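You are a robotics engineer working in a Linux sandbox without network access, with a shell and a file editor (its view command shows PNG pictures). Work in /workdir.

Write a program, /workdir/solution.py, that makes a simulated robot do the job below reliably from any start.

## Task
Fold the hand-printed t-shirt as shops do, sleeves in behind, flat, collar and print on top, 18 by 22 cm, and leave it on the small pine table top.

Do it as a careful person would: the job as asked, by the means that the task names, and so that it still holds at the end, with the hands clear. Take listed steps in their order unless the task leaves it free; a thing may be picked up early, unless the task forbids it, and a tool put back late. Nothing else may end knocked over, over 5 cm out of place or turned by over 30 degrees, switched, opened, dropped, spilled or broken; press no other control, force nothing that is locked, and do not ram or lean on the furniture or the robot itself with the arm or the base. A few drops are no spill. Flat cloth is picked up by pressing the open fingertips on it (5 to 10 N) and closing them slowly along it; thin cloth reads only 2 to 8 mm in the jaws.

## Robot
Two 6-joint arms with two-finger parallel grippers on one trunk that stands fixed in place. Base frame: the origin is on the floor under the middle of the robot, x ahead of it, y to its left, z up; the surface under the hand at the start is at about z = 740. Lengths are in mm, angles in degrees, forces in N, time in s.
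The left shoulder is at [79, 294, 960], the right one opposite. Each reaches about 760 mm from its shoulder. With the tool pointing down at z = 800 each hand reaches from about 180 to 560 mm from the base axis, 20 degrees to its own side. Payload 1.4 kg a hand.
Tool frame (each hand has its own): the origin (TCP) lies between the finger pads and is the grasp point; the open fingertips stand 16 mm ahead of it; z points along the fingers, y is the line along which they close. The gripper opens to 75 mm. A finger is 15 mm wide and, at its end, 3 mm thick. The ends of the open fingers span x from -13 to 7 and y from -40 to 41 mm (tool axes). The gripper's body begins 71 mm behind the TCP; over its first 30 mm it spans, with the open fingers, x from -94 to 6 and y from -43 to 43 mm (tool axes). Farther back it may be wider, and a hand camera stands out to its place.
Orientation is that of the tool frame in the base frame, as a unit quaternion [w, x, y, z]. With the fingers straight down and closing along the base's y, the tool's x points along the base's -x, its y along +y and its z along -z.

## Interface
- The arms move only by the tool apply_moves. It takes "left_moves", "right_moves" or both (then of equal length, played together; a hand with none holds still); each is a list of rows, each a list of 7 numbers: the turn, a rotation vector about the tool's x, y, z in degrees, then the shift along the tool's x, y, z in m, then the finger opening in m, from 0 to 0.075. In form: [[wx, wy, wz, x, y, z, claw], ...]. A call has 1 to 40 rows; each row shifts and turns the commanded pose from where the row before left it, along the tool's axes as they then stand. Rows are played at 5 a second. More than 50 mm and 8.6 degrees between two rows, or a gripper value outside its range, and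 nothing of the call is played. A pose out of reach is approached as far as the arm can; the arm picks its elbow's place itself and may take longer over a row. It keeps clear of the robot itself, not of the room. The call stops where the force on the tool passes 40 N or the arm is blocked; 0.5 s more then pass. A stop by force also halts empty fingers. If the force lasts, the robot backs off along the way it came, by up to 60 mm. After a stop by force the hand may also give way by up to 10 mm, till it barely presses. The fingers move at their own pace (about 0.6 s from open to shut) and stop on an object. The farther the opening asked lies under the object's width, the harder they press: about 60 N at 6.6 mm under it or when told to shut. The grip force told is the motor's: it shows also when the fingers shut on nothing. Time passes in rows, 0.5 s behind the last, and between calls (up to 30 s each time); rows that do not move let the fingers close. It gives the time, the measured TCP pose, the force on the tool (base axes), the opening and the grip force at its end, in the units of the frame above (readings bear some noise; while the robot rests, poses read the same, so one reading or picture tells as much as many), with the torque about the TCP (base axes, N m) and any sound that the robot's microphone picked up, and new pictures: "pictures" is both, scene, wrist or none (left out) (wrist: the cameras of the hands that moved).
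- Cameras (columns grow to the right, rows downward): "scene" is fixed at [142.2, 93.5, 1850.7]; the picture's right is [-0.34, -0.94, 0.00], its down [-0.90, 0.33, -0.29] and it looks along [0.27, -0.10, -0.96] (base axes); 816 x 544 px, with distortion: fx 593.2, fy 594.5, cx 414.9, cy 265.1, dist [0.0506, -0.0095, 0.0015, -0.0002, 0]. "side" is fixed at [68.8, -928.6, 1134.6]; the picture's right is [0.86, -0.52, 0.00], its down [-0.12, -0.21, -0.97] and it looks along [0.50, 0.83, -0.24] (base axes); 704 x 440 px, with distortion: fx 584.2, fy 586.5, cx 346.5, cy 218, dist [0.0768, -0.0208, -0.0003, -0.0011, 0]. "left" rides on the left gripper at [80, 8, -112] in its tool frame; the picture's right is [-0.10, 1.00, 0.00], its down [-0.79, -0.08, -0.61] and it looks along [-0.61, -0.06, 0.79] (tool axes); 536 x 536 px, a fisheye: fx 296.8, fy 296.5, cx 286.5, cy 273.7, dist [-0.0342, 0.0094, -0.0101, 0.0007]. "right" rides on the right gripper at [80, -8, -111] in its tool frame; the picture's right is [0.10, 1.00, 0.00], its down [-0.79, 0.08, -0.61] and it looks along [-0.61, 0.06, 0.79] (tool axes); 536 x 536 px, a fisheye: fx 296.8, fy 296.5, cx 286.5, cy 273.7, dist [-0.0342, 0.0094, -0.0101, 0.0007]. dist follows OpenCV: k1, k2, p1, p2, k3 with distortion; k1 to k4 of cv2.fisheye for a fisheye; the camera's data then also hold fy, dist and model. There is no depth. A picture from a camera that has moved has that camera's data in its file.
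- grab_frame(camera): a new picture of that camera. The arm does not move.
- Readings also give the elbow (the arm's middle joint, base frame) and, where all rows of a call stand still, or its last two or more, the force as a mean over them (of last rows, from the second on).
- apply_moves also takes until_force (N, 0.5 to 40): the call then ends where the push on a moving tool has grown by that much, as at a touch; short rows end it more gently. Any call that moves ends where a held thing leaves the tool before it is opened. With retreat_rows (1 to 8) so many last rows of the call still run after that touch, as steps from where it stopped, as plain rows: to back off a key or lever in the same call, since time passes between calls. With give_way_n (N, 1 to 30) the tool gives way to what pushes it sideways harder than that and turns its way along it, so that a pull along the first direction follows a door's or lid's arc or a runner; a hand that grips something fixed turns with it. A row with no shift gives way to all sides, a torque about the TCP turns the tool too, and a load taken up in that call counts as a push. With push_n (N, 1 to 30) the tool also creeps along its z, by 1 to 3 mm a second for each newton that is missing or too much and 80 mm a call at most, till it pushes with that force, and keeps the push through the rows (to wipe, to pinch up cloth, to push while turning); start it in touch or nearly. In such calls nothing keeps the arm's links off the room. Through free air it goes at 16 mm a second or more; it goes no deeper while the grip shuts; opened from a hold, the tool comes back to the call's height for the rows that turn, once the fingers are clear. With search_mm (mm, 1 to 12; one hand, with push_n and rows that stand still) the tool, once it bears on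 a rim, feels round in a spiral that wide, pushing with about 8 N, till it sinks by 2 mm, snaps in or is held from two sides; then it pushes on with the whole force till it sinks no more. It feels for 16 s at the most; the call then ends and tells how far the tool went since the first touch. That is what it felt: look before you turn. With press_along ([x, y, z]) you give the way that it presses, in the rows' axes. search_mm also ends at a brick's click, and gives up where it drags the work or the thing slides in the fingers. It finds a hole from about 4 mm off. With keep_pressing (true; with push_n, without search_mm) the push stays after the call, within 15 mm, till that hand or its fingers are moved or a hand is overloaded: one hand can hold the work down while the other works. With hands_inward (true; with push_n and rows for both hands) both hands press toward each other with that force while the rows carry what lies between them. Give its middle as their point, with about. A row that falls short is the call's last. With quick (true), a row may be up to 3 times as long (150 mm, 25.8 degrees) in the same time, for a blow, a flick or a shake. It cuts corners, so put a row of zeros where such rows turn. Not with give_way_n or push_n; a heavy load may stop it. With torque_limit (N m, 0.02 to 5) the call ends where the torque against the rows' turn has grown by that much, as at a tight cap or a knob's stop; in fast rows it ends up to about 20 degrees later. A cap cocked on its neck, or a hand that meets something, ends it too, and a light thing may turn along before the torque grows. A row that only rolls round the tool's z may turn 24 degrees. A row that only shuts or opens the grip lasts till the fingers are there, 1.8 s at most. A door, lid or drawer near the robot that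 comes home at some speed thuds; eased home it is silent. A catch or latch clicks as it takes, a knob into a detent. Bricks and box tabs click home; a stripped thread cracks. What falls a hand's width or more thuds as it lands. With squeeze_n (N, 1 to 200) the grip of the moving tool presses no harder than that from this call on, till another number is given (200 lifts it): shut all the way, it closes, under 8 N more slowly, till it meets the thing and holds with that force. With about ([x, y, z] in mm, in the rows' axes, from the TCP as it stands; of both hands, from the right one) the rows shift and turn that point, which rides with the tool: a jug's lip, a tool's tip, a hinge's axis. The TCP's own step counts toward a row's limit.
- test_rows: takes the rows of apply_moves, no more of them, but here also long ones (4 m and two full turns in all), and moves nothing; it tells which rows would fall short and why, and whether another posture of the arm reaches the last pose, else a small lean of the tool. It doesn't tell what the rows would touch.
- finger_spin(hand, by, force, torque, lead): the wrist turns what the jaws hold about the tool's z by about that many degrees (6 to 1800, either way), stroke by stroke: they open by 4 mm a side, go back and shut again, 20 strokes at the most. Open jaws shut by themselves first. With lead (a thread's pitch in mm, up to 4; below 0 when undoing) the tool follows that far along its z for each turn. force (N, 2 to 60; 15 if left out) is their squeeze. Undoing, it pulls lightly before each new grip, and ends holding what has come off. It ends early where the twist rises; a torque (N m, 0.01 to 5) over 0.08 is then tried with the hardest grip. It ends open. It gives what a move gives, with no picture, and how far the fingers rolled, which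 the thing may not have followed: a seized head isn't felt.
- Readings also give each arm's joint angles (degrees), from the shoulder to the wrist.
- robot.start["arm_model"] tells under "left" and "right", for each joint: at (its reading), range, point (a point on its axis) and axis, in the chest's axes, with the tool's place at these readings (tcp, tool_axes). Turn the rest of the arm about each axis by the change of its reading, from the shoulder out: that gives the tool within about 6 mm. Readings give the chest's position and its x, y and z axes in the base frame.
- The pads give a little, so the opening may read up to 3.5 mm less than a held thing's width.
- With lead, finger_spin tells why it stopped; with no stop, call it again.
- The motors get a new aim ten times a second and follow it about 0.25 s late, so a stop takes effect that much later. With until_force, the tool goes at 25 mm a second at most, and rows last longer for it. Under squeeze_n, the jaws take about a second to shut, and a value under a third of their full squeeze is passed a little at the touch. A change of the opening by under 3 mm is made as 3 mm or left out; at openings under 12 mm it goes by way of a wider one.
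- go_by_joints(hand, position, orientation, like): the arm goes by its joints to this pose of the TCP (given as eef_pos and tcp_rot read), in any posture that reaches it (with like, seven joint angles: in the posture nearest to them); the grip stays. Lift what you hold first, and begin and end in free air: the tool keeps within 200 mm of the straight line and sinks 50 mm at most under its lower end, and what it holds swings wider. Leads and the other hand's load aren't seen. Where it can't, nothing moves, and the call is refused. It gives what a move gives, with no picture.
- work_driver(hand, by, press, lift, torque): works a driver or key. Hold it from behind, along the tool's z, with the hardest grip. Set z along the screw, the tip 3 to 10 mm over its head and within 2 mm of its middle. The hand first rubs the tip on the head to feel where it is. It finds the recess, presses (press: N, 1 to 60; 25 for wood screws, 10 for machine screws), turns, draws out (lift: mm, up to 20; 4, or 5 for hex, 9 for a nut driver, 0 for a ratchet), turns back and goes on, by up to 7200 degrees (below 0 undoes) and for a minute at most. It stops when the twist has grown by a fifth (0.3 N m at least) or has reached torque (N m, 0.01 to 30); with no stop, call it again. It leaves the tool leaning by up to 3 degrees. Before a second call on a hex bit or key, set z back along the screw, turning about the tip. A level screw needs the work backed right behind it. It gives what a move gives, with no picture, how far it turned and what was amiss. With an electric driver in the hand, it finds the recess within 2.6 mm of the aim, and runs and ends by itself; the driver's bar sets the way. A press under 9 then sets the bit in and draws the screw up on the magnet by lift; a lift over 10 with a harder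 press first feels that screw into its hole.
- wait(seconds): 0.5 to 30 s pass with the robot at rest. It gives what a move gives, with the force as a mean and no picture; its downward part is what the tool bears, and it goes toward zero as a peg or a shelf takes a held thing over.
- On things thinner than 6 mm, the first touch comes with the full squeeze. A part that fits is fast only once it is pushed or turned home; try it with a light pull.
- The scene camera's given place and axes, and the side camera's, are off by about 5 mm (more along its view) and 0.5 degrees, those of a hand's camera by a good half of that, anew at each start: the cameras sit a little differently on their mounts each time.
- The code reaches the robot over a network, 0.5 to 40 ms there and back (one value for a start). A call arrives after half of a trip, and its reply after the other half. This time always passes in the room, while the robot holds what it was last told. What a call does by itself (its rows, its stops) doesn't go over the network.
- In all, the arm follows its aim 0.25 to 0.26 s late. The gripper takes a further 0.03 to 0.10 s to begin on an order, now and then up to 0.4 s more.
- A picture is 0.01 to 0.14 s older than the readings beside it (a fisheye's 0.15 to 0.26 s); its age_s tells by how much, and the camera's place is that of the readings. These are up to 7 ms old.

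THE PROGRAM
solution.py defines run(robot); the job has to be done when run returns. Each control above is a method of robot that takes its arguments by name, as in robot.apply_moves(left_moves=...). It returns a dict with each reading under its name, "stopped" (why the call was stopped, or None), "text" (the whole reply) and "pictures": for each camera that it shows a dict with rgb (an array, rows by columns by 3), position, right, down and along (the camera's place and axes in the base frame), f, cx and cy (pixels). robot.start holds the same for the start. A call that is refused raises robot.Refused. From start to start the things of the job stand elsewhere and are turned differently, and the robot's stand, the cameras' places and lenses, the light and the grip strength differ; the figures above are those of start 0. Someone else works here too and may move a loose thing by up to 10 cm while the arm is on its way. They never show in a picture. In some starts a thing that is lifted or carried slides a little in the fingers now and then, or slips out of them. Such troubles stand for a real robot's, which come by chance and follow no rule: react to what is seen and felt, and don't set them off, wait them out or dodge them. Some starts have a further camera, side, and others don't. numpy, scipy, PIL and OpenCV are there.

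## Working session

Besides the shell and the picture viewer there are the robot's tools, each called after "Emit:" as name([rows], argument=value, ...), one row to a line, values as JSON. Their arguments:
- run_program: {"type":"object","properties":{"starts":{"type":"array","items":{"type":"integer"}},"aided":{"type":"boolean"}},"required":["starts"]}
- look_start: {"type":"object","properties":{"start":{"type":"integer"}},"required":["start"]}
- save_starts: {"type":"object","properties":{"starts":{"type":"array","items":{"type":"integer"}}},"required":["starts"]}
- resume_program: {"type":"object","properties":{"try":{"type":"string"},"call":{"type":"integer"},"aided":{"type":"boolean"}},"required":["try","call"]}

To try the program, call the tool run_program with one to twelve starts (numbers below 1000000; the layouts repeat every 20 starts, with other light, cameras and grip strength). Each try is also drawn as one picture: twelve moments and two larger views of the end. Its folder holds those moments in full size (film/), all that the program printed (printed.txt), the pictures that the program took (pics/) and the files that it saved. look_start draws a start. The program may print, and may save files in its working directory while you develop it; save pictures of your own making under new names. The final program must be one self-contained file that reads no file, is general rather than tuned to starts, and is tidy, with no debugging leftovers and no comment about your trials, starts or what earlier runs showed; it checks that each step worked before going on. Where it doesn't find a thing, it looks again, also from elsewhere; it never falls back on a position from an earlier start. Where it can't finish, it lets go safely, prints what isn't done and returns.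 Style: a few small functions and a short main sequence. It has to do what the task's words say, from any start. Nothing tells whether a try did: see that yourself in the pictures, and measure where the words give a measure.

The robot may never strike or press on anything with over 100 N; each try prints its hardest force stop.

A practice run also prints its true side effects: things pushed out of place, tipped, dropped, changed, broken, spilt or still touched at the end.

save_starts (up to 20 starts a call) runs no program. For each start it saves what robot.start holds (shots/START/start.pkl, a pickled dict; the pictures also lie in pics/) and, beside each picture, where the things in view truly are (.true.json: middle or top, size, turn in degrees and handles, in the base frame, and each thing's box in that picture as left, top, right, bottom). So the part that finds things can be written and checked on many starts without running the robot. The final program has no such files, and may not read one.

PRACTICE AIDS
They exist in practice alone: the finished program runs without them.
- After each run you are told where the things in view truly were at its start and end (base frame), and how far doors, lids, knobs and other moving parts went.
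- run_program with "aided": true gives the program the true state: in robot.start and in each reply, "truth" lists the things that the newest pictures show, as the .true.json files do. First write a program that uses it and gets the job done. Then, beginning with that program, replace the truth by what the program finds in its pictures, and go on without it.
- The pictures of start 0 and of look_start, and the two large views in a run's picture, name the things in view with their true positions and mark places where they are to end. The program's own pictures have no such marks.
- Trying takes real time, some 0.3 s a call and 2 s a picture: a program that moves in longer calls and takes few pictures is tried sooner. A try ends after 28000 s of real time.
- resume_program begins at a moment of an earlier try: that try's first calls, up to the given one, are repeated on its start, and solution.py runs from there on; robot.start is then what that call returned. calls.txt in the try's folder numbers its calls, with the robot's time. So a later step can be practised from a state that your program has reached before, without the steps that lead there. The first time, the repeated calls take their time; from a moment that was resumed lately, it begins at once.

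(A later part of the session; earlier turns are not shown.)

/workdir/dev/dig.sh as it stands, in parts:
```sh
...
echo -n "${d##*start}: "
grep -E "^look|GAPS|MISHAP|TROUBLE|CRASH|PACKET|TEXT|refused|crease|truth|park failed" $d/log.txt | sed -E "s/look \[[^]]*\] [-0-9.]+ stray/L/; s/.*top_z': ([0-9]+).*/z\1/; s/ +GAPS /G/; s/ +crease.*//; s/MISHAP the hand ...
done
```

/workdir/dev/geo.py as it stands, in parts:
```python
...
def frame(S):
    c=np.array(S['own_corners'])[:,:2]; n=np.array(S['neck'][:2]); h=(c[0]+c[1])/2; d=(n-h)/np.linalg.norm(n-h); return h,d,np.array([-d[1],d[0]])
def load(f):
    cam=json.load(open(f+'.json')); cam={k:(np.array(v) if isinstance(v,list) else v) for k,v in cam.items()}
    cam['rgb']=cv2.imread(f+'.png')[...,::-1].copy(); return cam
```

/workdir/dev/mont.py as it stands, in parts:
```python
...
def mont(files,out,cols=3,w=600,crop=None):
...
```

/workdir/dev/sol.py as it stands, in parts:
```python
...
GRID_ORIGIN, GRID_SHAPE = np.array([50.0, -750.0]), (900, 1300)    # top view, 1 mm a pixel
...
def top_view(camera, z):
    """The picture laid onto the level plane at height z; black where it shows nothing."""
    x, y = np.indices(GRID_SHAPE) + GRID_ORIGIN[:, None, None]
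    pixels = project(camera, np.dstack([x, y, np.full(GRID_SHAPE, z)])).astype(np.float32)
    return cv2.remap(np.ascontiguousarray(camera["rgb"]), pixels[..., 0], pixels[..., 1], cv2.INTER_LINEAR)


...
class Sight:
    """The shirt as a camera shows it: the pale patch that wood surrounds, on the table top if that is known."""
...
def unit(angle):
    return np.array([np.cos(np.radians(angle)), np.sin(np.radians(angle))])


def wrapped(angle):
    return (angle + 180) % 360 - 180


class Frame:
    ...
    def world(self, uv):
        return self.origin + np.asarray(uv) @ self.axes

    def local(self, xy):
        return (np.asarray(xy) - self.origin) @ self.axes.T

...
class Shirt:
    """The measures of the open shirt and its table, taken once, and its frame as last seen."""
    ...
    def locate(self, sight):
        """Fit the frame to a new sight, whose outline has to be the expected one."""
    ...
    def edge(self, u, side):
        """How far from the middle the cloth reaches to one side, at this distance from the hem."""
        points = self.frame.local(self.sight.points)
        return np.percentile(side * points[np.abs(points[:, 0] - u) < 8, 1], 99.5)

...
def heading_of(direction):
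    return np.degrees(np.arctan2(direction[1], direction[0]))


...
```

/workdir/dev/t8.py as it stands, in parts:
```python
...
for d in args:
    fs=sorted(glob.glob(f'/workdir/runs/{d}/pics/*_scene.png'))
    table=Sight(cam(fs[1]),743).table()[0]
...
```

View /workdir/dev/a.png

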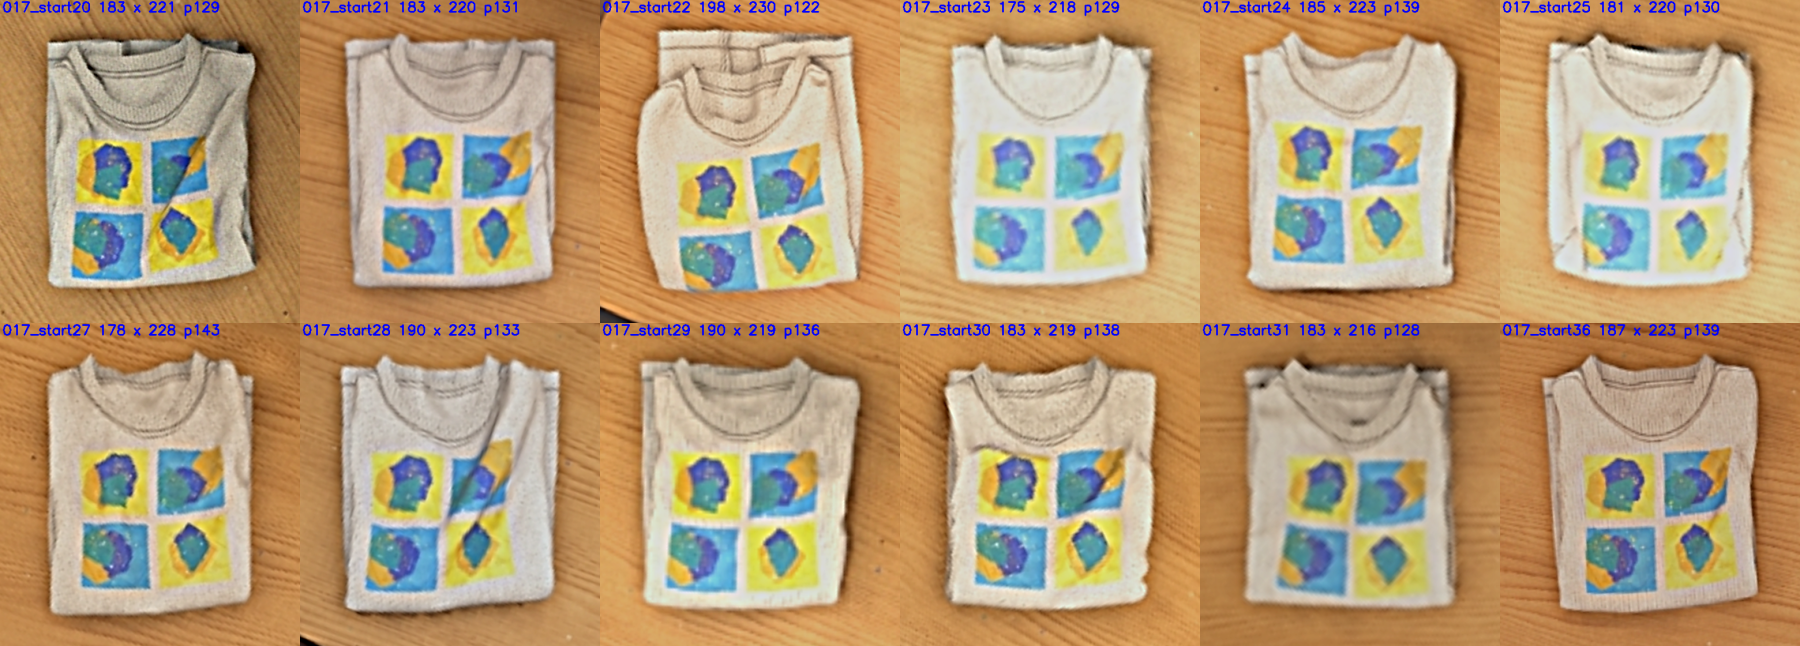

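```bash
cd /workdir && cat dev/seq.py dev/views.py dev/lg.sh dev/mont.py; ls runs/017_start22/pics | tr '\n' ' '; ls runs/017_start22
```

```text
import sys,glob,cv2,numpy as np
sys.path.insert(0,'/workdir/dev')
from mont import mont
# usage: seq.py RUN starts cam slice width [crop]
run,starts,cam,sl,w=sys.argv[1:6]; crop=[int(x) for x in sys.argv[6].split(',')] if len(sys.argv)>6 else None
ims=[]; cols=0
for s in starts.split(','):
  for c in cam.split(','):
    fs=sorted(glob.glob(f'/workdir/runs/{run}_start{s}/pics/*_{c}.png'))
    fs=[fs[int(i)] if -len(fs)<=int(i)<len(fs) else None for i in sl.split(',')] if ',' in sl else eval('fs['+sl+']')
    cols=cols or len(fs); fs=(fs+[None]*cols)[:cols]
    for f in fs:
        if f is None: ims.append(np.zeros((50,100,3),np.uint8)); continue
        im=cv2.imread(f)
        if crop: im=im[crop[1]:crop[3],crop[0]:crop[2]]
        im=cv2.resize(im,(int(w),int(im.shape[0]*int(w)/im.shape[1])),interpolation=cv2.INTER_CUBIC)
        g=cv2.GaussianBlur(im,(0,0),8); im=cv2.addWeighted(im,1.6,g,-0.7,0)
        cv2.putText(im,'s'+s+' '+f.split('/')[-1][:-4],(4,16),0,0.5,(255,0,0),2); ims.append(im)
mont(ims,'/workdir/dev/a.png',int(sys.argv[7]) if len(sys.argv)>7 else cols,int(w))
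import sys,glob,cv2,numpy as np,os
sys.path.insert(0,'/workdir/dev')
from mont import mont
# usage: views.py RUN tag[,tag] cols width [halfwidth halflength]
run,tags,cols,w=sys.argv[1:5]; hw=int(sys.argv[5]) if len(sys.argv)>5 else 130; hl=int(sys.argv[6]) if len(sys.argv)>6 else 255; ims=[]
for t in tags.split(','):
  for d in sorted(sum([glob.glob('/workdir/runs/'+r+'*') for r in run.split(',')],[]),key=lambda s:(s.split('/')[-1][:3],int(s.split('start')[-1]))):
    f=sorted(glob.glob(d+'/view_'+t+'*.png'))
    im=cv2.imread(f[0] if t[0]=='1' else f[-1]) if f else np.zeros((510,580,3),np.uint8)
    im=im[255-hl:255+hl,290-hw:290+hw]; im=cv2.resize(im,(int(w),int(int(w)*hl/hw)),interpolation=cv2.INTER_CUBIC)
    g=cv2.GaussianBlur(im,(0,0),7); im=cv2.addWeighted(im,2.2,g,-1.35,0)
    cv2.putText(im,d.split('start')[-1],(3,15),0,0.55,(255,0,0),2); ims.append(im)
mont(ims,'/workdir/dev/a.png',int(cols),int(w))
#!/bin/bash
# usage: lg.sh RUN START FROM TO
grep -v -E "apart|truth" /workdir/runs/$1_start$2/log.txt | sed -E 's/off \[[^]]*\] \[[^]]*\] //; s/real=[0-9]+ //; s/stop=None//; s/.pictures.: .[a-z]*./pic/; s/calibrate ([lr])[a-z]*/cal \1/; s/.push_n.: //' | tr -s ' ' | tr '\n' ' ' | sed 's/ \[\([0-9]*\)\] t/\n\1 t/g' | awk -v a=$3 -v b=$4 '$1+0>=a && $1+0<=b' | cut -c1-${5:-200}
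import sys,cv2,numpy as np,glob
def mont(files,out,cols=3,w=600,crop=None):
    ims=[]
    for f in files:
        im=cv2.imread(f) if isinstance(f,str) else f
        if crop: im=im[crop[1]:crop[3],crop[0]:crop[2]]
        im=cv2.resize(im,(w,int(im.shape[0]*w/im.shape[1])),interpolation=cv2.INTER_CUBIC if w>im.shape[1] else cv2.INTER_AREA)
        if isinstance(f,str): cv2.putText(im,f.split('/')[-1][:-4],(5,20),0,0.6,(255,0,0),2)
        ims.append(im)
    rows=[]
    for i in range(0,len(ims),cols):
        r=ims[i:i+cols]; H=max(x.shape[0] for x in r)
        r=[np.pad(x,((0,H-x.shape[0]),(0,0),(0,0))) for x in r]+[np.zeros((H,w,3),np.uint8)]*(cols-len(r))
        rows.append(np.hstack(r))
    cv2.imwrite(out,np.vstack(rows))
if __name__=='__main__':
    run=glob.glob('/workdir/runs/'+sys.argv[1]+'*')[0]; cols=int(sys.argv[2]); w=int(sys.argv[3]); fs=[]; crop=None
    for p in sys.argv[4:]:
        if p.startswith('crop='): crop=[int(x) for x in p[5:].split(',')]
        else: fs+=sorted(glob.glob(run+'/pics/'+p+'.png'))
    mont(fs,'/workdir/dev/a.png',cols,w,crop)
000_left.json 000_left.png 000_right.json 000_right.png 000_scene.json 000_scene.png 000_side.json 000_side.png 004_scene.json 004_scene.png 006_left.json 006_left.png 006_right.json 006_right.png 008_scene.json 008_scene.png 022_scene.json 022_scene.png 024_left.json 024_left.png 024_right.json 024_right.png 026_scene.json 026_scene.png 029_left.json 029_left.png 029_right.json 029_right.png 032_left.json 032_left.png 033_right.json 033_right.png 039_left.json 039_left.png 040_right.json 040_right.png 049_left.json 049_left.png 050_right.json 050_right.png 056_scene.json 056_scene.png 058_left.json 058_left.png 058_right.json 058_right.png 060_scene.json 060_scene.png 073_scene.json 073_scene.png 075_left.json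 075_left.png 075_right.json 075_right.png 077_scene.json 077_scene.png 080_left.json 080_left.png 080_right.json 080_right.png 083_left.json 083_left.png 084_right.json 084_right.png 090_left.json 090_left.png 091_right.json 091_right.png 100_left.json 100_left.png 101_right.json 101_right.png 107_scene.json 107_scene.png 109_left.json 109_left.png 109_right.json 109_right.png 110_scene.json 110_scene.png 125_scene.json 125_scene.png 127_left.json 127_left.png 127_right.json 127_right.png 129_scene.json 129_scene.png 132_left.json 132_left.png 132_right.json 132_right.png 134_left.json 134_left.png 135_right.json 135_right.png 136_left.json 136_left.png 137_right.json 137_right.png 144_scene.json 144_scene.png 146_left.json 146_left.png 146_right.json 146_right.png 147_scene.json 147_scene.png 151_left.json 151_left.png 151_right.json 151_right.png 153_left.json 153_left.png 154_right.json 154_right.png 155_left.json 155_left.png 156_right.json 156_right.png 163_scene.json 163_scene.png 165_left.json 165_left.png 165_right.json 165_right.png 166_scene.json 166_scene.png 170_left.json 170_left.png 170_right.json 170_right.png 172_left.json 172_left.png 173_right.json 173_right.png 176_side.json 176_side.png 177_scene.json 177_scene.png 180_side.json 180_side.png 182_side.json 182_side.png 184_side.json 184_side.png 189_scene.json 189_scene.png 190_side.json 190_side.png 191_scene.json 191_scene.png 200_left.json 200_left.png 201_right.json 201_right.png 203_side.json 203_side.png 211_left.json 211_left.png 212_right.json 212_right.png 214_side.json 214_side.png 220_side.json 220_side.png 225_side.json 225_side.png 230_scene.json 230_scene.png 231_side.json 231_side.png 232_scene.json 232_scene.png calls.txt
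film
film.png
log.txt
pics
printed.txt
solution.py
view_0_0.png
view_1_0.png
view_1_1.png
view_2_1.png
view_turned.png
```

```bash
cd /workdir && grep -n -A200 "slide \[4" runs/017_start22/log.txt | sed -n '1,400p' | awk '/slide \[(49|50)/{c++} c>=1' | tail -n +1 | grep -n "" | sed -n '1,5p' >/dev/null; grep -n "slide\|GAPS\|MISHAP\|look\|TEXT\|hem" runs/017_start22/log.txt | cut -c1-220
```

```text
5:slide [np.float64(498.0), np.float64(-130.0)] -70
42:look [421.2  71.9] -68.7 stray 5.4 
68:   GAPS [2.9, 3.1]
114:look [415.5  65.5] -69.2 stray 4.6 [89, 91, 90, 88, 88]
115:slide [np.float64(326.0), -115] -91
149:look [330.8 110.4] -91.3 stray 2.6 [93, 91, 89, 87, 87]
175:   GAPS [2.2, 2.4]
221:look [328.5 114.1] -88.8 stray 6.1 [162, 168, 168, 165, 161]
222:slide [np.float64(490.4810145929226), 25] -170
260:   TEXT ['right hand out of reach, approached as far as the arm can: row 3 (row 3: the arm would meet the other arm; short by 13.0 mm and 0.0 degrees)']
263:look [663.7 110.5] -156.5 stray 32.3 [165, 179, 173, 173, 127]
289:   GAPS [0.0, 0.0]
290:MISHAP a hand did not catch the cloth
300:look [676.9 114.5] -158.0 stray 20.0 [157, 179, 174, 171, 158]
329:   GAPS [0.0, 5.5]
330:MISHAP a hand did not catch the cloth
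340:look [664.1 105.4] -158.2 stray 29.1 [167, 179, 174, 169, 145]
369:   GAPS [2.4, 2.6]
373:   hemfit [161.2   1.5   0. ] [146.5  -9.5  -1.6] 303
374:   hem [524.6  59.7] -9.5
```

```bash
cd /workdir && python3 - <<'EOF'
import sys; sys.path.insert(0,'dev')
from mont import mont
import cv2
R='runs/017_start22/pics/'
ims=[]
for n in ['107_scene','125_scene','144_scene','163_scene','177_scene','189_scene']:
    im=cv2.imread(R+n+'.png')[100:440,280:740]; im=cv2.resize(im,None,fx=1.3,fy=1.3,interpolation=cv2.INTER_CUBIC); cv2.putText(im,n,(5,20),0,0.6,(255,0,0),2); ims.append(im)
mont(ims,'dev/a.png',3,598)
mont([R+n+'.png' for n in ['127_left','127_right','132_left','132_right','134_left','135_right']],'dev/b.png',6,300)
EOF
sed -n 222,300p runs/017_start22/log.txt | sed -E 's/real=[0-9]+ //; s/stop=None//' | cut -c1-150 | tr -s ' '
```

```text
slide [np.float64(490.4810145929226), 25] -170
[61] t=112.0 {} 
 l tip [394.3 -7.1 842.7] off [1.1 2.5 2.7] [-0.4 -0.3 0.5] F [-3.3, 3.7, -1.4] gap 0.0
 r tip [ 279.5 -278.9 842.3] off [0.5 1.1 2.3] [ 0.5 -0.4 -0.7] F [-1.4, -1.1, 0.4] gap 0.0
[62] t=113.1 {'pictures': 'wrist'} 
 l tip [396.8 -10.3 825.4] off [ 3.6 -0.8 5.4] [-0.6 -0.5 0.5] F [-0.2, -0.8, 0.5] gap 0.0
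 r tip [ 278.3 -279.1 822.3] off [-0.6 0.9 2.3] [ 0.3 -0.4 -0.4] F [-0.6, -0.3, 0.0] gap 0.0
bare 0.0
calibrate left [-5.5 -3.1 -2.3 0.7 0.7 -5.8] 179
calibrate right [ -5.5 -13.9 -8.4 -1.3 4.2 3.4] 195
[63] t=114.8 {} 
 l tip [394.1 -12.1 743.4] off [ 4.5 -3.4 8.8] [-0.8 -0.4 -0.4] F [0.6, -1.2, 6.5] gap 0.0
 r tip [ 283.2 -279.1 739. ] off [3.6 1.8 1.3] [-0.2 -0.4 0.3] F [0.1, 0.1, 1.9] gap 0.0
[64] t=115.9 {'push_n': 2} 
 l tip [393.9 -12.2 743.8] off [ 4.3 -3.5 9.2] [-0.8 -0.4 -0.4] F [1.8, -0.1, 3.9] gap 0.0
 r tip [ 283.2 -278.9 736.6] off [ 3.6 2. -1.2] [-0.2 -0.3 0.3] F [0.1, 1.0, 4.8] gap 0.0
[65] t=117.0 {'push_n': 2} 
 l tip [394. -12.2 743.9] off [ 4.5 -3.3 3. ] [-0.8 -0.4 -0.4] F [2.0, -1.8, 3.4] gap 0.0
 r tip [ 283.2 -279. 736.6] off [3.4 2. 2.8] [-0.1 -0.3 0.3] F [-1.4, 0.9, 3.5] gap 0.0
[66] t=118.7 {'push_n': 2} 
 l tip [450.8 -6.3 744.3] off [-8.3 -3.7 3.4] [0. 1.3 0.1] F [-1.6, 0.7, 5.2] gap 0.0
 r tip [ 278.9 -237. 736.4] off [ 0.7 -5.1 2.7] [-1.1 -0.3 -0.1] F [-0.2, -1.9, 2.9] gap 0.0
[67] t=120.3 {'push_n': 2} 
 l tip [529.5 -8.9 746.9] off [-0.3 -6.6 5.3] [-0.9 -0.2 -0.1] F [-0.6, -0.1, 3.1] gap 0.0
 r tip [ 282.9 -171.8 736.8] off [ 0.2 -7.9 3.1] [-1.5 -0.3 0. ] F [-0.7, -2.5, 3.3] gap 0.0
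[68] t=121.9 {'push_n': 2} 
 l tip [565.8 -8.7 746.6] off [ 2.4 -5.1 2.8] [-1.2 -0.3 0.2] F [-3.6, 1.3, 2.5] gap 0.0
 r tip [ 288.9 -103. 739.4] off [ 0.8 -11.7 5.4] [-2.2 -0.5 0. ] F [-0.2, -3.1, 6.0] gap 0.0
[69] t=123.5 {'push_n': 2} 
 l tip [592.2 -17.1 747. ] off [ 5.7 -5.8 3.4] [-1.2 -1.1 -0. ] F [-0.1, -0.6, 2.0] gap 0.0
 r tip [303. -17.6 744.7] off [ 5.2 -5.9 7.9] [-1.2 -1.1 -0.3] F [-0.1, -2.0, 4.4] gap 0.0
[70] t=125.0 {'push_n': 2} 
 l tip [604.1 -20.2 746.4] off [ 9.8 -4.5 2.6] [-1.5 -1.5 0.3] F [0.4, 0.5, 2.2] gap 0.0
 r tip [321. 61.3 752.2] off [ 8.2 1.3 10.3] [ 0.5 -1.3 -0.5] F [-0.6, -1.2, 4.8] gap 0.0
[71] t=126.0 {'push_n': 2} 
 l tip [603.5 -20.6 745.7] off [13. -3.7 2.6] [-1.7 -2.1 0.2] F [-1.9, 1.4, 2.6] gap 0.0
 r tip [321.4 61.8 753.1] off [12.2 9.5 4. ] [ 1.8 -1.9 -0.4] F [0.9, -0.1, 4.3] gap 0.0
[72] t=127.1 {} 
 TEXT ['right hand out of reach, approached as far as the arm can: row 3 (row 3: the arm would meet the other arm; short by 13.0 mm and 0.0 degrees)
 l tip [589.6 -10.2 780.5] off [ 0.5 2. -74.5] [0.9 0.9 0.3] F [-0.9, 0.0, -1.3] gap 0.0
 r tip [315.7 54.7 784.7] off [ -5.7 -7.1 -70.3] [-0.6 0.2 -0.1] F [0.6, 1.5, -0.7] gap 0.0
look [663.7 110.5] -156.5 stray 32.3 [165, 179, 173, 173, 127]
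[73] t=136.3 {} 
 l tip [268.4 20.7 836.2] off [-4. 10.7 -3.8] [1.4 0.5 0.6] F [-1.3, 1.5, -0.5] gap 40.1
 r tip [312.6 -93.9 840.8] off [-1.5 -8. 0.8] [-0.9 0.1 -0.8] F [-3.0, -1.4, -0.8] gap 40.1
[74] t=137.8 {'pictures': 'wrist'} 
 l tip [267.6 20.8 768. ] off [-4.8 10.8 -2. ] [2. 0.5 0.6] F [-0.4, 2.2, 1.2] gap 39.8
 r tip [312.9 -92.9 771.9] off [-1.2 -7. 1.9] [-1.2 0.3 -0.2] F [0.7, -1.7, 0.2] gap 40.1
bare 0.0
calibrate left [ 3.9 1.9 -10.7 1.8 0.4 -5.8] 121
calibrate right [-10.5 -15.1 -17.2 -2.7 4.8 3.4] 120
[75] t=139.6 {} 
 l tip [270.5 24.7 735.7] off [-6.8 25.5 -6.3] [4.8 0.8 1.3] F [-0.5, 6.7, 1.0] gap 39.6
 r tip [304.9 -97. 735.7] off [-10.3 -18.2 -2.4] [-3.6 1.7 0.6] F [-0.7, -4.0, 1.3] gap 40.3
[76] t=140.7 {'push_n': 7.5} 
 l tip [270.8 24.9 734.8] off [-6.6 25.7 -7.2] [5. 0.7 1.3] F [-2.1, 7.1, 7.1] gap 39.6
 r tip [305.6 -96.6 734.9] off [ -9.7 -17.7 -3.3] [-3.4 1.6 0.7] F [-0.9, -7.1, 7.2] gap 40.3
[77] t=141.8 {'push_n': 7.5, 'pictures': 'wrist'} 
 l tip [270.9 25. 734.6] off [-7.1 25.6 9.7] [5.1 0.5 1.3] F [-1.7, 7.0, 6.6] gap 39.4
 r tip [305.3 -96.5 734.2] off [-10.6 -17.7 9.6] [-3.3 1.6 0.8] F [-0.8, -7.5, 8.5] gap 40.3
calibrate left [ 4.4 2.6 -8.6 1.3 0.6 -5.5] 47
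 miss left [-1.1 15.8 -3.3] stretch 290.7 tilt 15.6
calibrate right [ -8. -11.6 -17. -2.8 4.7 3.4] 82
 miss right [-6.2 -7.1 -5.6] stretch 297.2 tilt 17.7
[78] t=143.8 {'push_n': 7.5} 
 l tip [279. 29.8 743. ] off [-8.7 25.7 10.8] [5.4 0.3 1.1] F [-2.3, 6.7, 9.5] gap 0.0
 r tip [319.7 -83.3 742.2] off [ -7.9 -12. 10.5] [-1. 1.5 0.3] F [-1.0, -7.8, 7.5] gap 0.0
 GAPS [0.0, 0.0]
MISHAP a hand did not catch the cloth
[79] t=144.8 {} 
 l tip [274.4 31.6 751. ] off [-4.6 1.8 5. ] [ 1.5 0.5 -0.1] F [1.5, -2.0, -1.5] gap 50.4
 r tip [316.3 -86.7 745.7] off [-3.4 -3.4 -0.3] [-0.2 1. -0.1] F [1.5, 0.5, -1.1] gap 49.9
[80] t=146.4 {} 
 l tip [271.1 34.7 860.7] off [-3.3 3.1 5.7] [ 0.8 0.1 -0.2] F [0.0, -0.3, -0.2] gap 50.4
 r tip [312.9 -88.6 850.6] off [-3.4 -1.9 -4.4] [-0.1 0.8 0. ] F [-0.6, -0.9, 0.1] gap 49.9
[81] t=147.1 {} 
 l tip [269.5 36.2 865.7] off [-1.6 1.5 5. ] [ 0.7 0. -0. ] F [1.0, 0.2, -0.3] gap 50.4
 r tip [312.6 -88.3 855.1] off [-0.3 0.3 0.1] [0.2 0.3 0. ] F [1.8, 0.3, -0.1] gap 49.9
look [676.9 114.5] -158.0 stray 20.0 [157, 179, 174, 171, 158]
```

View /workdir/dev/a.png

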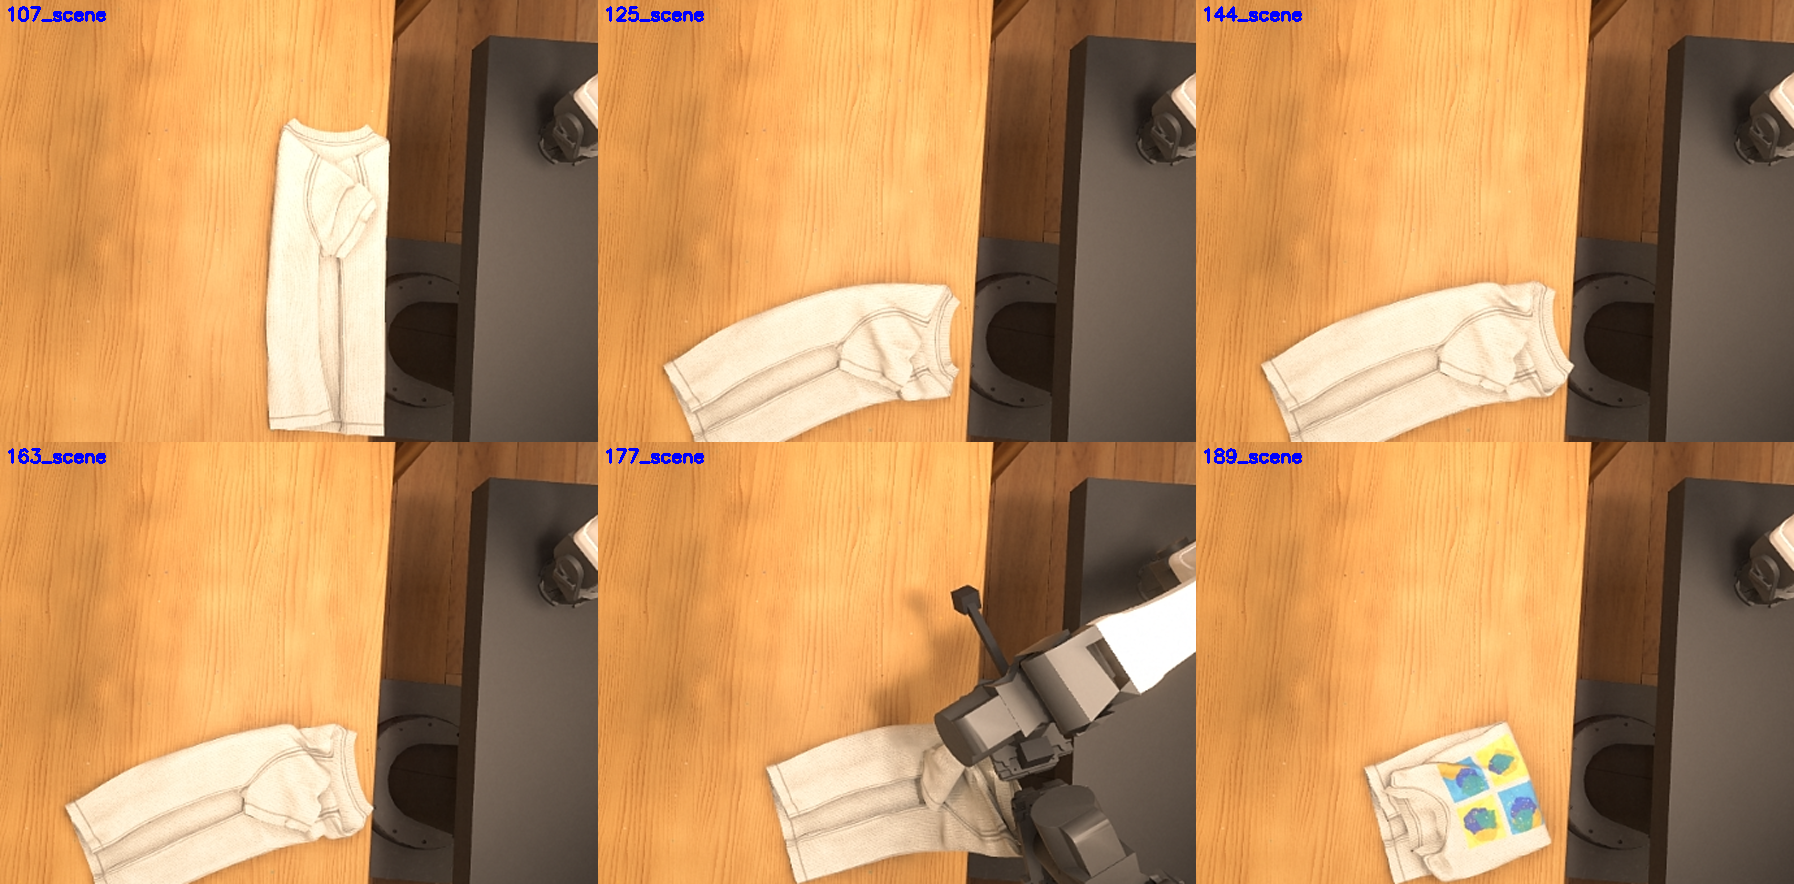

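```bash
cd /workdir && python3 - <<'EOF'
import sys,glob,re; sys.path.insert(0,'dev')
from mont import mont
import cv2, numpy as np
from sol import *
import json
def cam(f):
    c=json.load(open(f[:-4]+'.json')); c={k:(np.array(v) if isinstance(v,list) else v) for k,v in c.items()}; c['rgb']=cv2.imread(f)[...,::-1].copy(); return c
ims=[]
for d in sorted(glob.glob('runs/017_*')):
    fs=sorted(glob.glob(d+'/pics/*_scene.png'))
    f=fs[11]
    rgb=top_view(cam(f),743)
    im=rgb[150:720,620:930][::-1,::-1,::-1].copy()
    g=cv2.GaussianBlur(im,(0,0),7); im=cv2.addWeighted(im,2.0,g,-1.15,0)
    cv2.putText(im,d.split('start')[1]+' '+f[-13:-10],(5,20),0,0.6,(255,0,0),2); ims.append(im)
mont(ims,'dev/a.png',6,310)
EOF
```

```text
(no output)
```

View /workdir/dev/a.png

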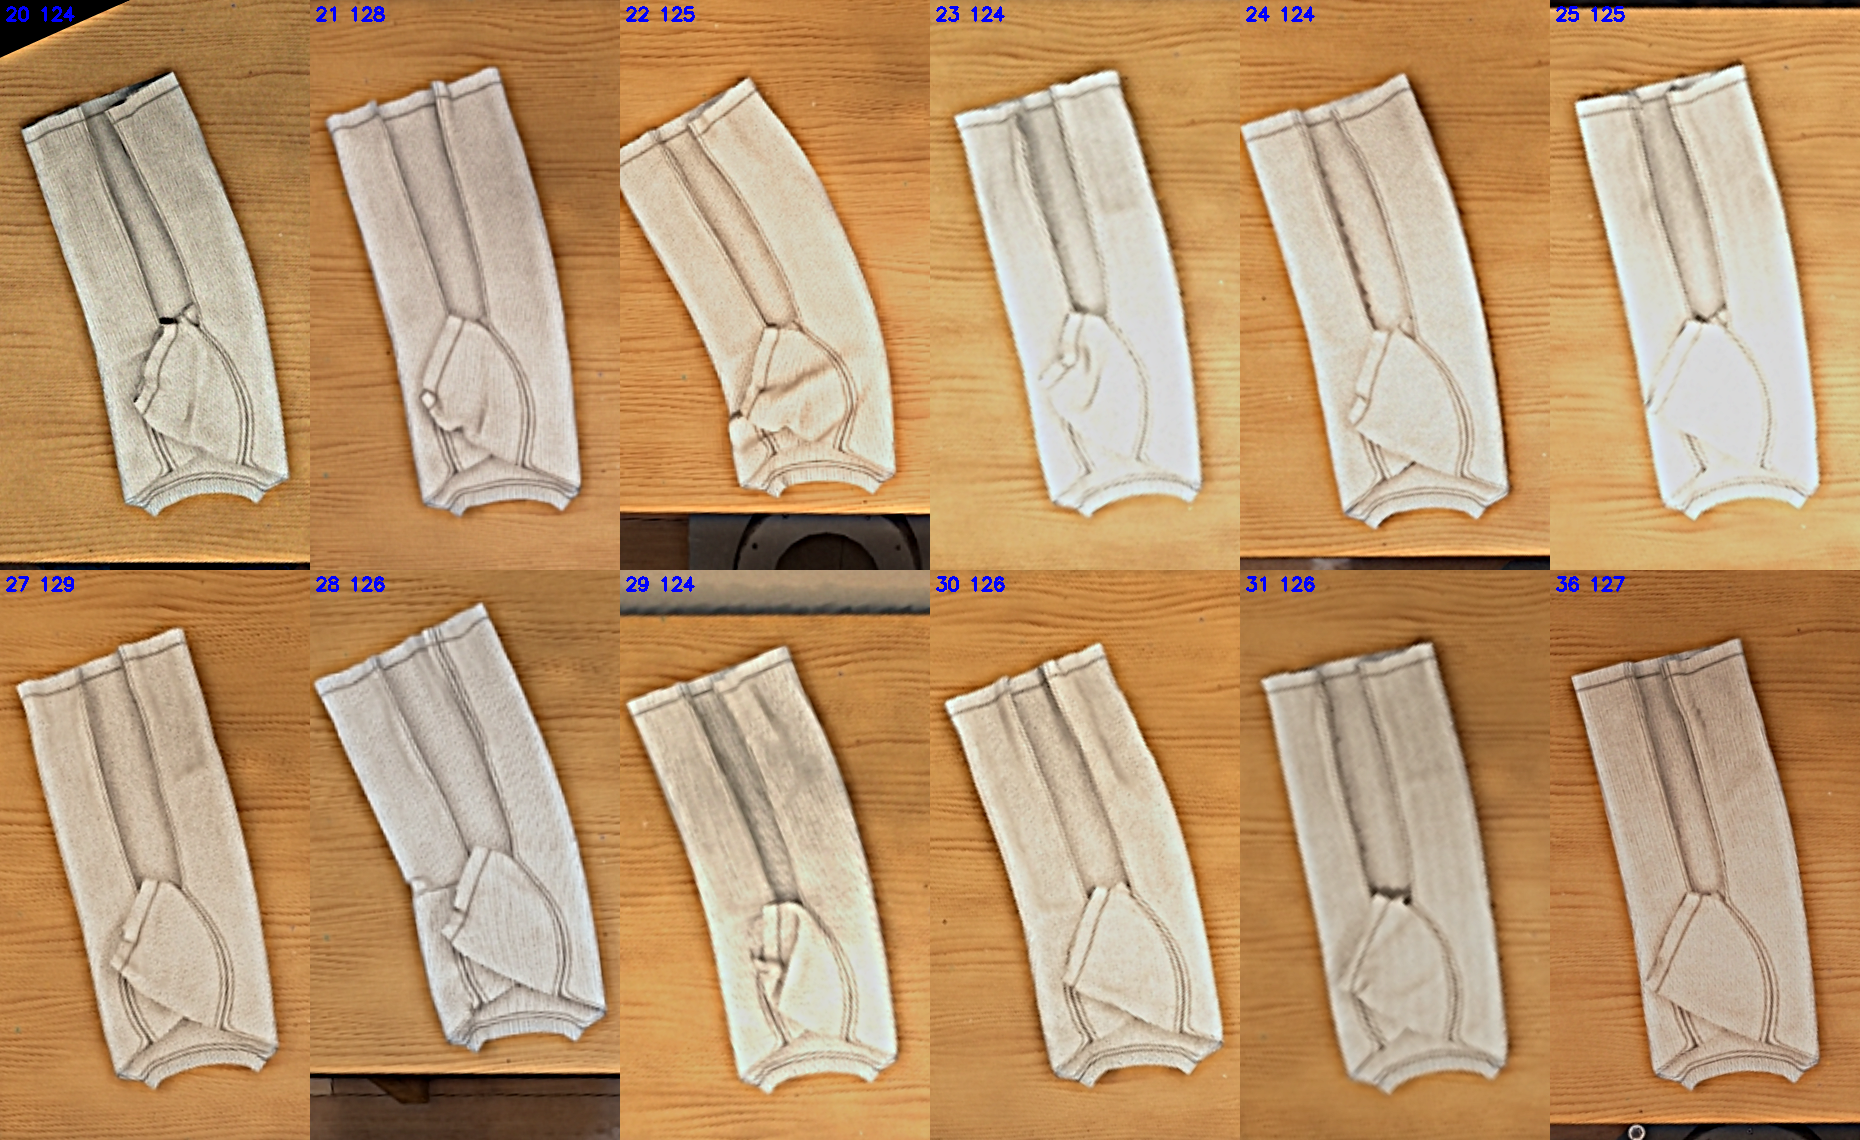

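```bash
cd /workdir && for s in 20 21 22 23 24 25 27 28 29 30 31 36; do echo -n "$s: "; grep truth runs/017_start$s/log.txt | sed -E "s/.*'(middle|center|pos)': (\[[^]]*\]).*/\2/" | cut -c1-40 | tr '\n' ' '; awk '/PACKET/{p=1} p' runs/017_start$s/log.txt | grep sweepz | sed -E 's/ +sweepz //; s/\.[0-9]?//g' | tr -s ' ' | tr -d '\n'; echo; done; python3 dev/seq.py 017 20,30,25,36 side -6: 300 200,130,520,330
```

```text
20:    truth {'centre': [434.0, -3.0, 754.0]    truth {'centre': [527.0, 31.0, 753.0] [44 42][33 34][33 31][32 35][35 35][35 34][26 26][25 24][28 27][27 28]
21:    truth {'centre': [411.0, 13.0, 755.0]    truth {'centre': [425.0, 15.0, 753.0] [43 43][33 33][32 33][35 34][35 36 ][36 35][25 26][25 25][27 28][28 29]
22:    truth {'centre': [409.0, 23.0, 754.0]    truth {'centre': [418.0, 23.0, 754.0] [44 44][34 33][31 31][34 35][35 36][41 41][32 33][33 32][34 34][35 36]
23:    truth {'centre': [418.0, 5.0, 754.0],    truth {'centre': [425.0, 5.0, 753.0], [44 43][34 34][31 32][35 36][35 33]
24:    truth {'centre': [424.0, 16.0, 754.0]    truth {'centre': [434.0, 19.0, 753.0] [43 44][32 32][32 34][34 33][35 36][36 35][26 26][24 25][27 28][26 27]
25:    truth {'centre': [447.0, 6.0, 755.0],    truth {'centre': [457.0, 6.0, 754.0], [44 42][33 34][33 32][35 34][34 35]
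27:    truth {'centre': [402.0, -1.0, 756.0]    truth {'centre': [417.0, 0.0, 753.0], [42 42][32 34][32 30][34 34][34 34]
28:    truth {'centre': [414.0, -24.0, 754.0    truth {'centre': [428.0, -24.0, 753.0 [42 42][33 32][31 34][33 34][36 35][42 44 ][33 33][31 32][35 35][34 35]
29:    truth {'centre': [437.0, -17.0, 755.0    truth {'centre': [452.0, -15.0, 754.0 [45 43][32 34][29 35][37 34][34 35][37 35][25 26][25 26][27 27 ][27 29]
30:    truth {'centre': [426.0, -24.0, 755.0    truth {'centre': [499.0, 1.0, 754.0], [45 42][33 32][32 34 ][34 35 ][34 36][34 35][25 26][27 23][25 29][31 27]
31:    truth {'centre': [409.0, 10.0, 755.0]    truth {'centre': [435.0, 14.0, 754.0] [44 42][32 32][31 32][33 34][36 34][35 34][25 26][24 27][27 27][27 27]
36:    truth {'centre': [422.0, -2.0, 755.0]    truth {'centre': [431.0, -2.0, 754.0] [41 42][33 32][33 33][34 34][35 34][45 43][32 33][32 31][34 35][34 36]
```

View /workdir/dev/a.png

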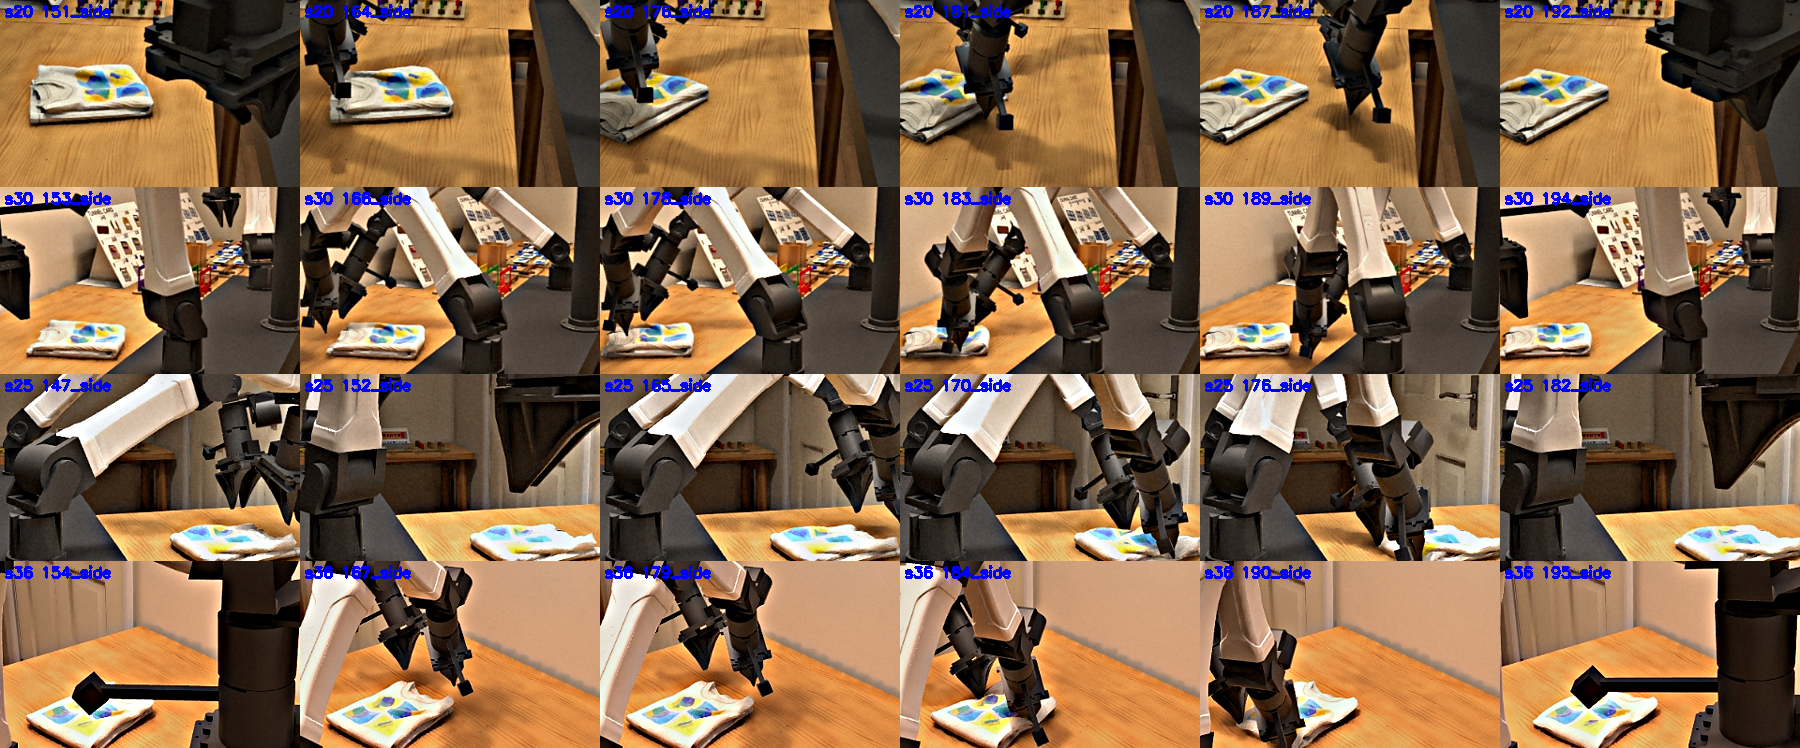

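```bash
cd /workdir && cat > dev/t13.py <<'EOF'
import sys,glob,re,json; sys.path.insert(0,'/workdir/dev')
from mont import mont
import cv2, numpy as np
import sol; from sol import *
sol.log=lambda *a:None; sol.log_look=lambda *a:None
def cam(f):
    c=json.load(open(f[:-4]+'.json')); c={k:(np.array(v) if isinstance(v,list) else v) for k,v in c.items()}; c['rgb']=cv2.imread(f)[...,::-1].copy(); return c
ims=[]
for d in sorted(glob.glob('/workdir/runs/017_*')):
    fs=sorted(glob.glob(d+'/pics/*_scene.png'))
    sh=Shirt(Sight(cam(fs[1]),743)); sh.folded_sides=[-1,1]; sh.frame.heading=-165
    sh.locate(Sight(cam(fs[11]),743,sh.table))
    P=sh.frame.local(sh.sight.points); up=P[:,0]>P[:,0].max()-70; out=[]; C=[]
    for side in (1,-1):
        sc=P[up]@unit(55*side); c=P[up][sc>sc.max()-3].mean(axis=0); C.append(c)
        old=np.array([sh.length-30,side*(sh.edge(sh.length-50,side)-12)]); out.append((old-c)*[1,side])
    u=P[:,0]; low,high=(sh.sight.points[np.abs(u-a)<30].mean(axis=0) for a in (60,200))
    print(d[-2:],'len %.0f'%sh.length,C[0],C[1],'old-corner',out[0],out[1],'head %.0f hem %.0f shoulder %.0f'%(sh.frame.heading,heading_of(high-low),wrapped(sh.frame.heading+heading_of(C[0]-C[1])-90)),'span %.0f'%np.linalg.norm(C[0]-C[1]))
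    im=sh.sight.rgb[...,::-1].copy()
    for c in C: cv2.circle(im,tuple(np.round(sh.frame.world(c)-GRID_ORIGIN).astype(int)[::-1].tolist()),3,(0,0,255),-1)
    im=im[170:370,620:880][::-1,::-1].copy(); cv2.putText(im,d[-2:],(5,20),0,0.6,(255,0,0),2); ims.append(im)
mont(ims,'/workdir/dev/a.png',6,300)
EOF
python3 dev/t13.py
```

```text
20 len 450 [424.   68.7] [405.5 -92.2] old-corner [-4.1 -6.5] [ 14.4 -10.5] head -164 hem -160 shoulder -170 span 162
21 len 449 [430.7  64.6] [408.8 -87. ] old-corner [-11.9  -3.6] [10.  -9.4] head -167 hem -164 shoulder -175 span 153
22 len 449 [415.   43.8] [ 370.5 -101.4] old-corner [ 4.  -2.8] [ 48.4 -37.9] head -157 hem -151 shoulder -174 span 152
23 len 447 [431.   62.8] [408.9 -81.7] old-corner [-14.3  -3.1] [ 7.8 -8.6] head -166 hem -165 shoulder -175 span 146
24 len 452 [426.8  71. ] [409.  -89.6] old-corner [-4.9 -6.7] [12.9 -9. ] head -166 hem -162 shoulder -172 span 162
25 len 451 [429.3  67. ] [415.4 -84. ] old-corner [-8.2 -4.6] [ 5.7 -8.3] head -168 hem -166 shoulder -173 span 152
27 len 451 [430.   73.1] [417.7 -86.2] old-corner [-9.  -5.5] [ 3.4 -9.2] head -166 hem -165 shoulder -170 span 160
28 len 451 [427.5  67.2] [407.7 -89.1] old-corner [-6.4 -5. ] [13.4 -9.1] head -161 hem -157 shoulder -169 span 158
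29 len 451 [424.6  64.8] [405.4 -88. ] old-corner [-3.1 -4.3] [16.  -9.3] head -164 hem -159 shoulder -171 span 154
30 len 448 [417.1  72.7] [400.5 -93.3] old-corner [ 0.9 -5.8] [17.5 -9.6] head -163 hem -159 shoulder -169 span 167
31 len 446 [428.9  70.5] [413.  -82.7] old-corner [-13.1  -3.6] [ 2.8 -8. ] head -168 hem -167 shoulder -174 span 154
36 len 450 [428.6  71.3] [410.6 -87.4] old-corner [-8.5 -6.3] [ 9.6 -8.4] head -168 hem -166 shoulder -175 span 160
```

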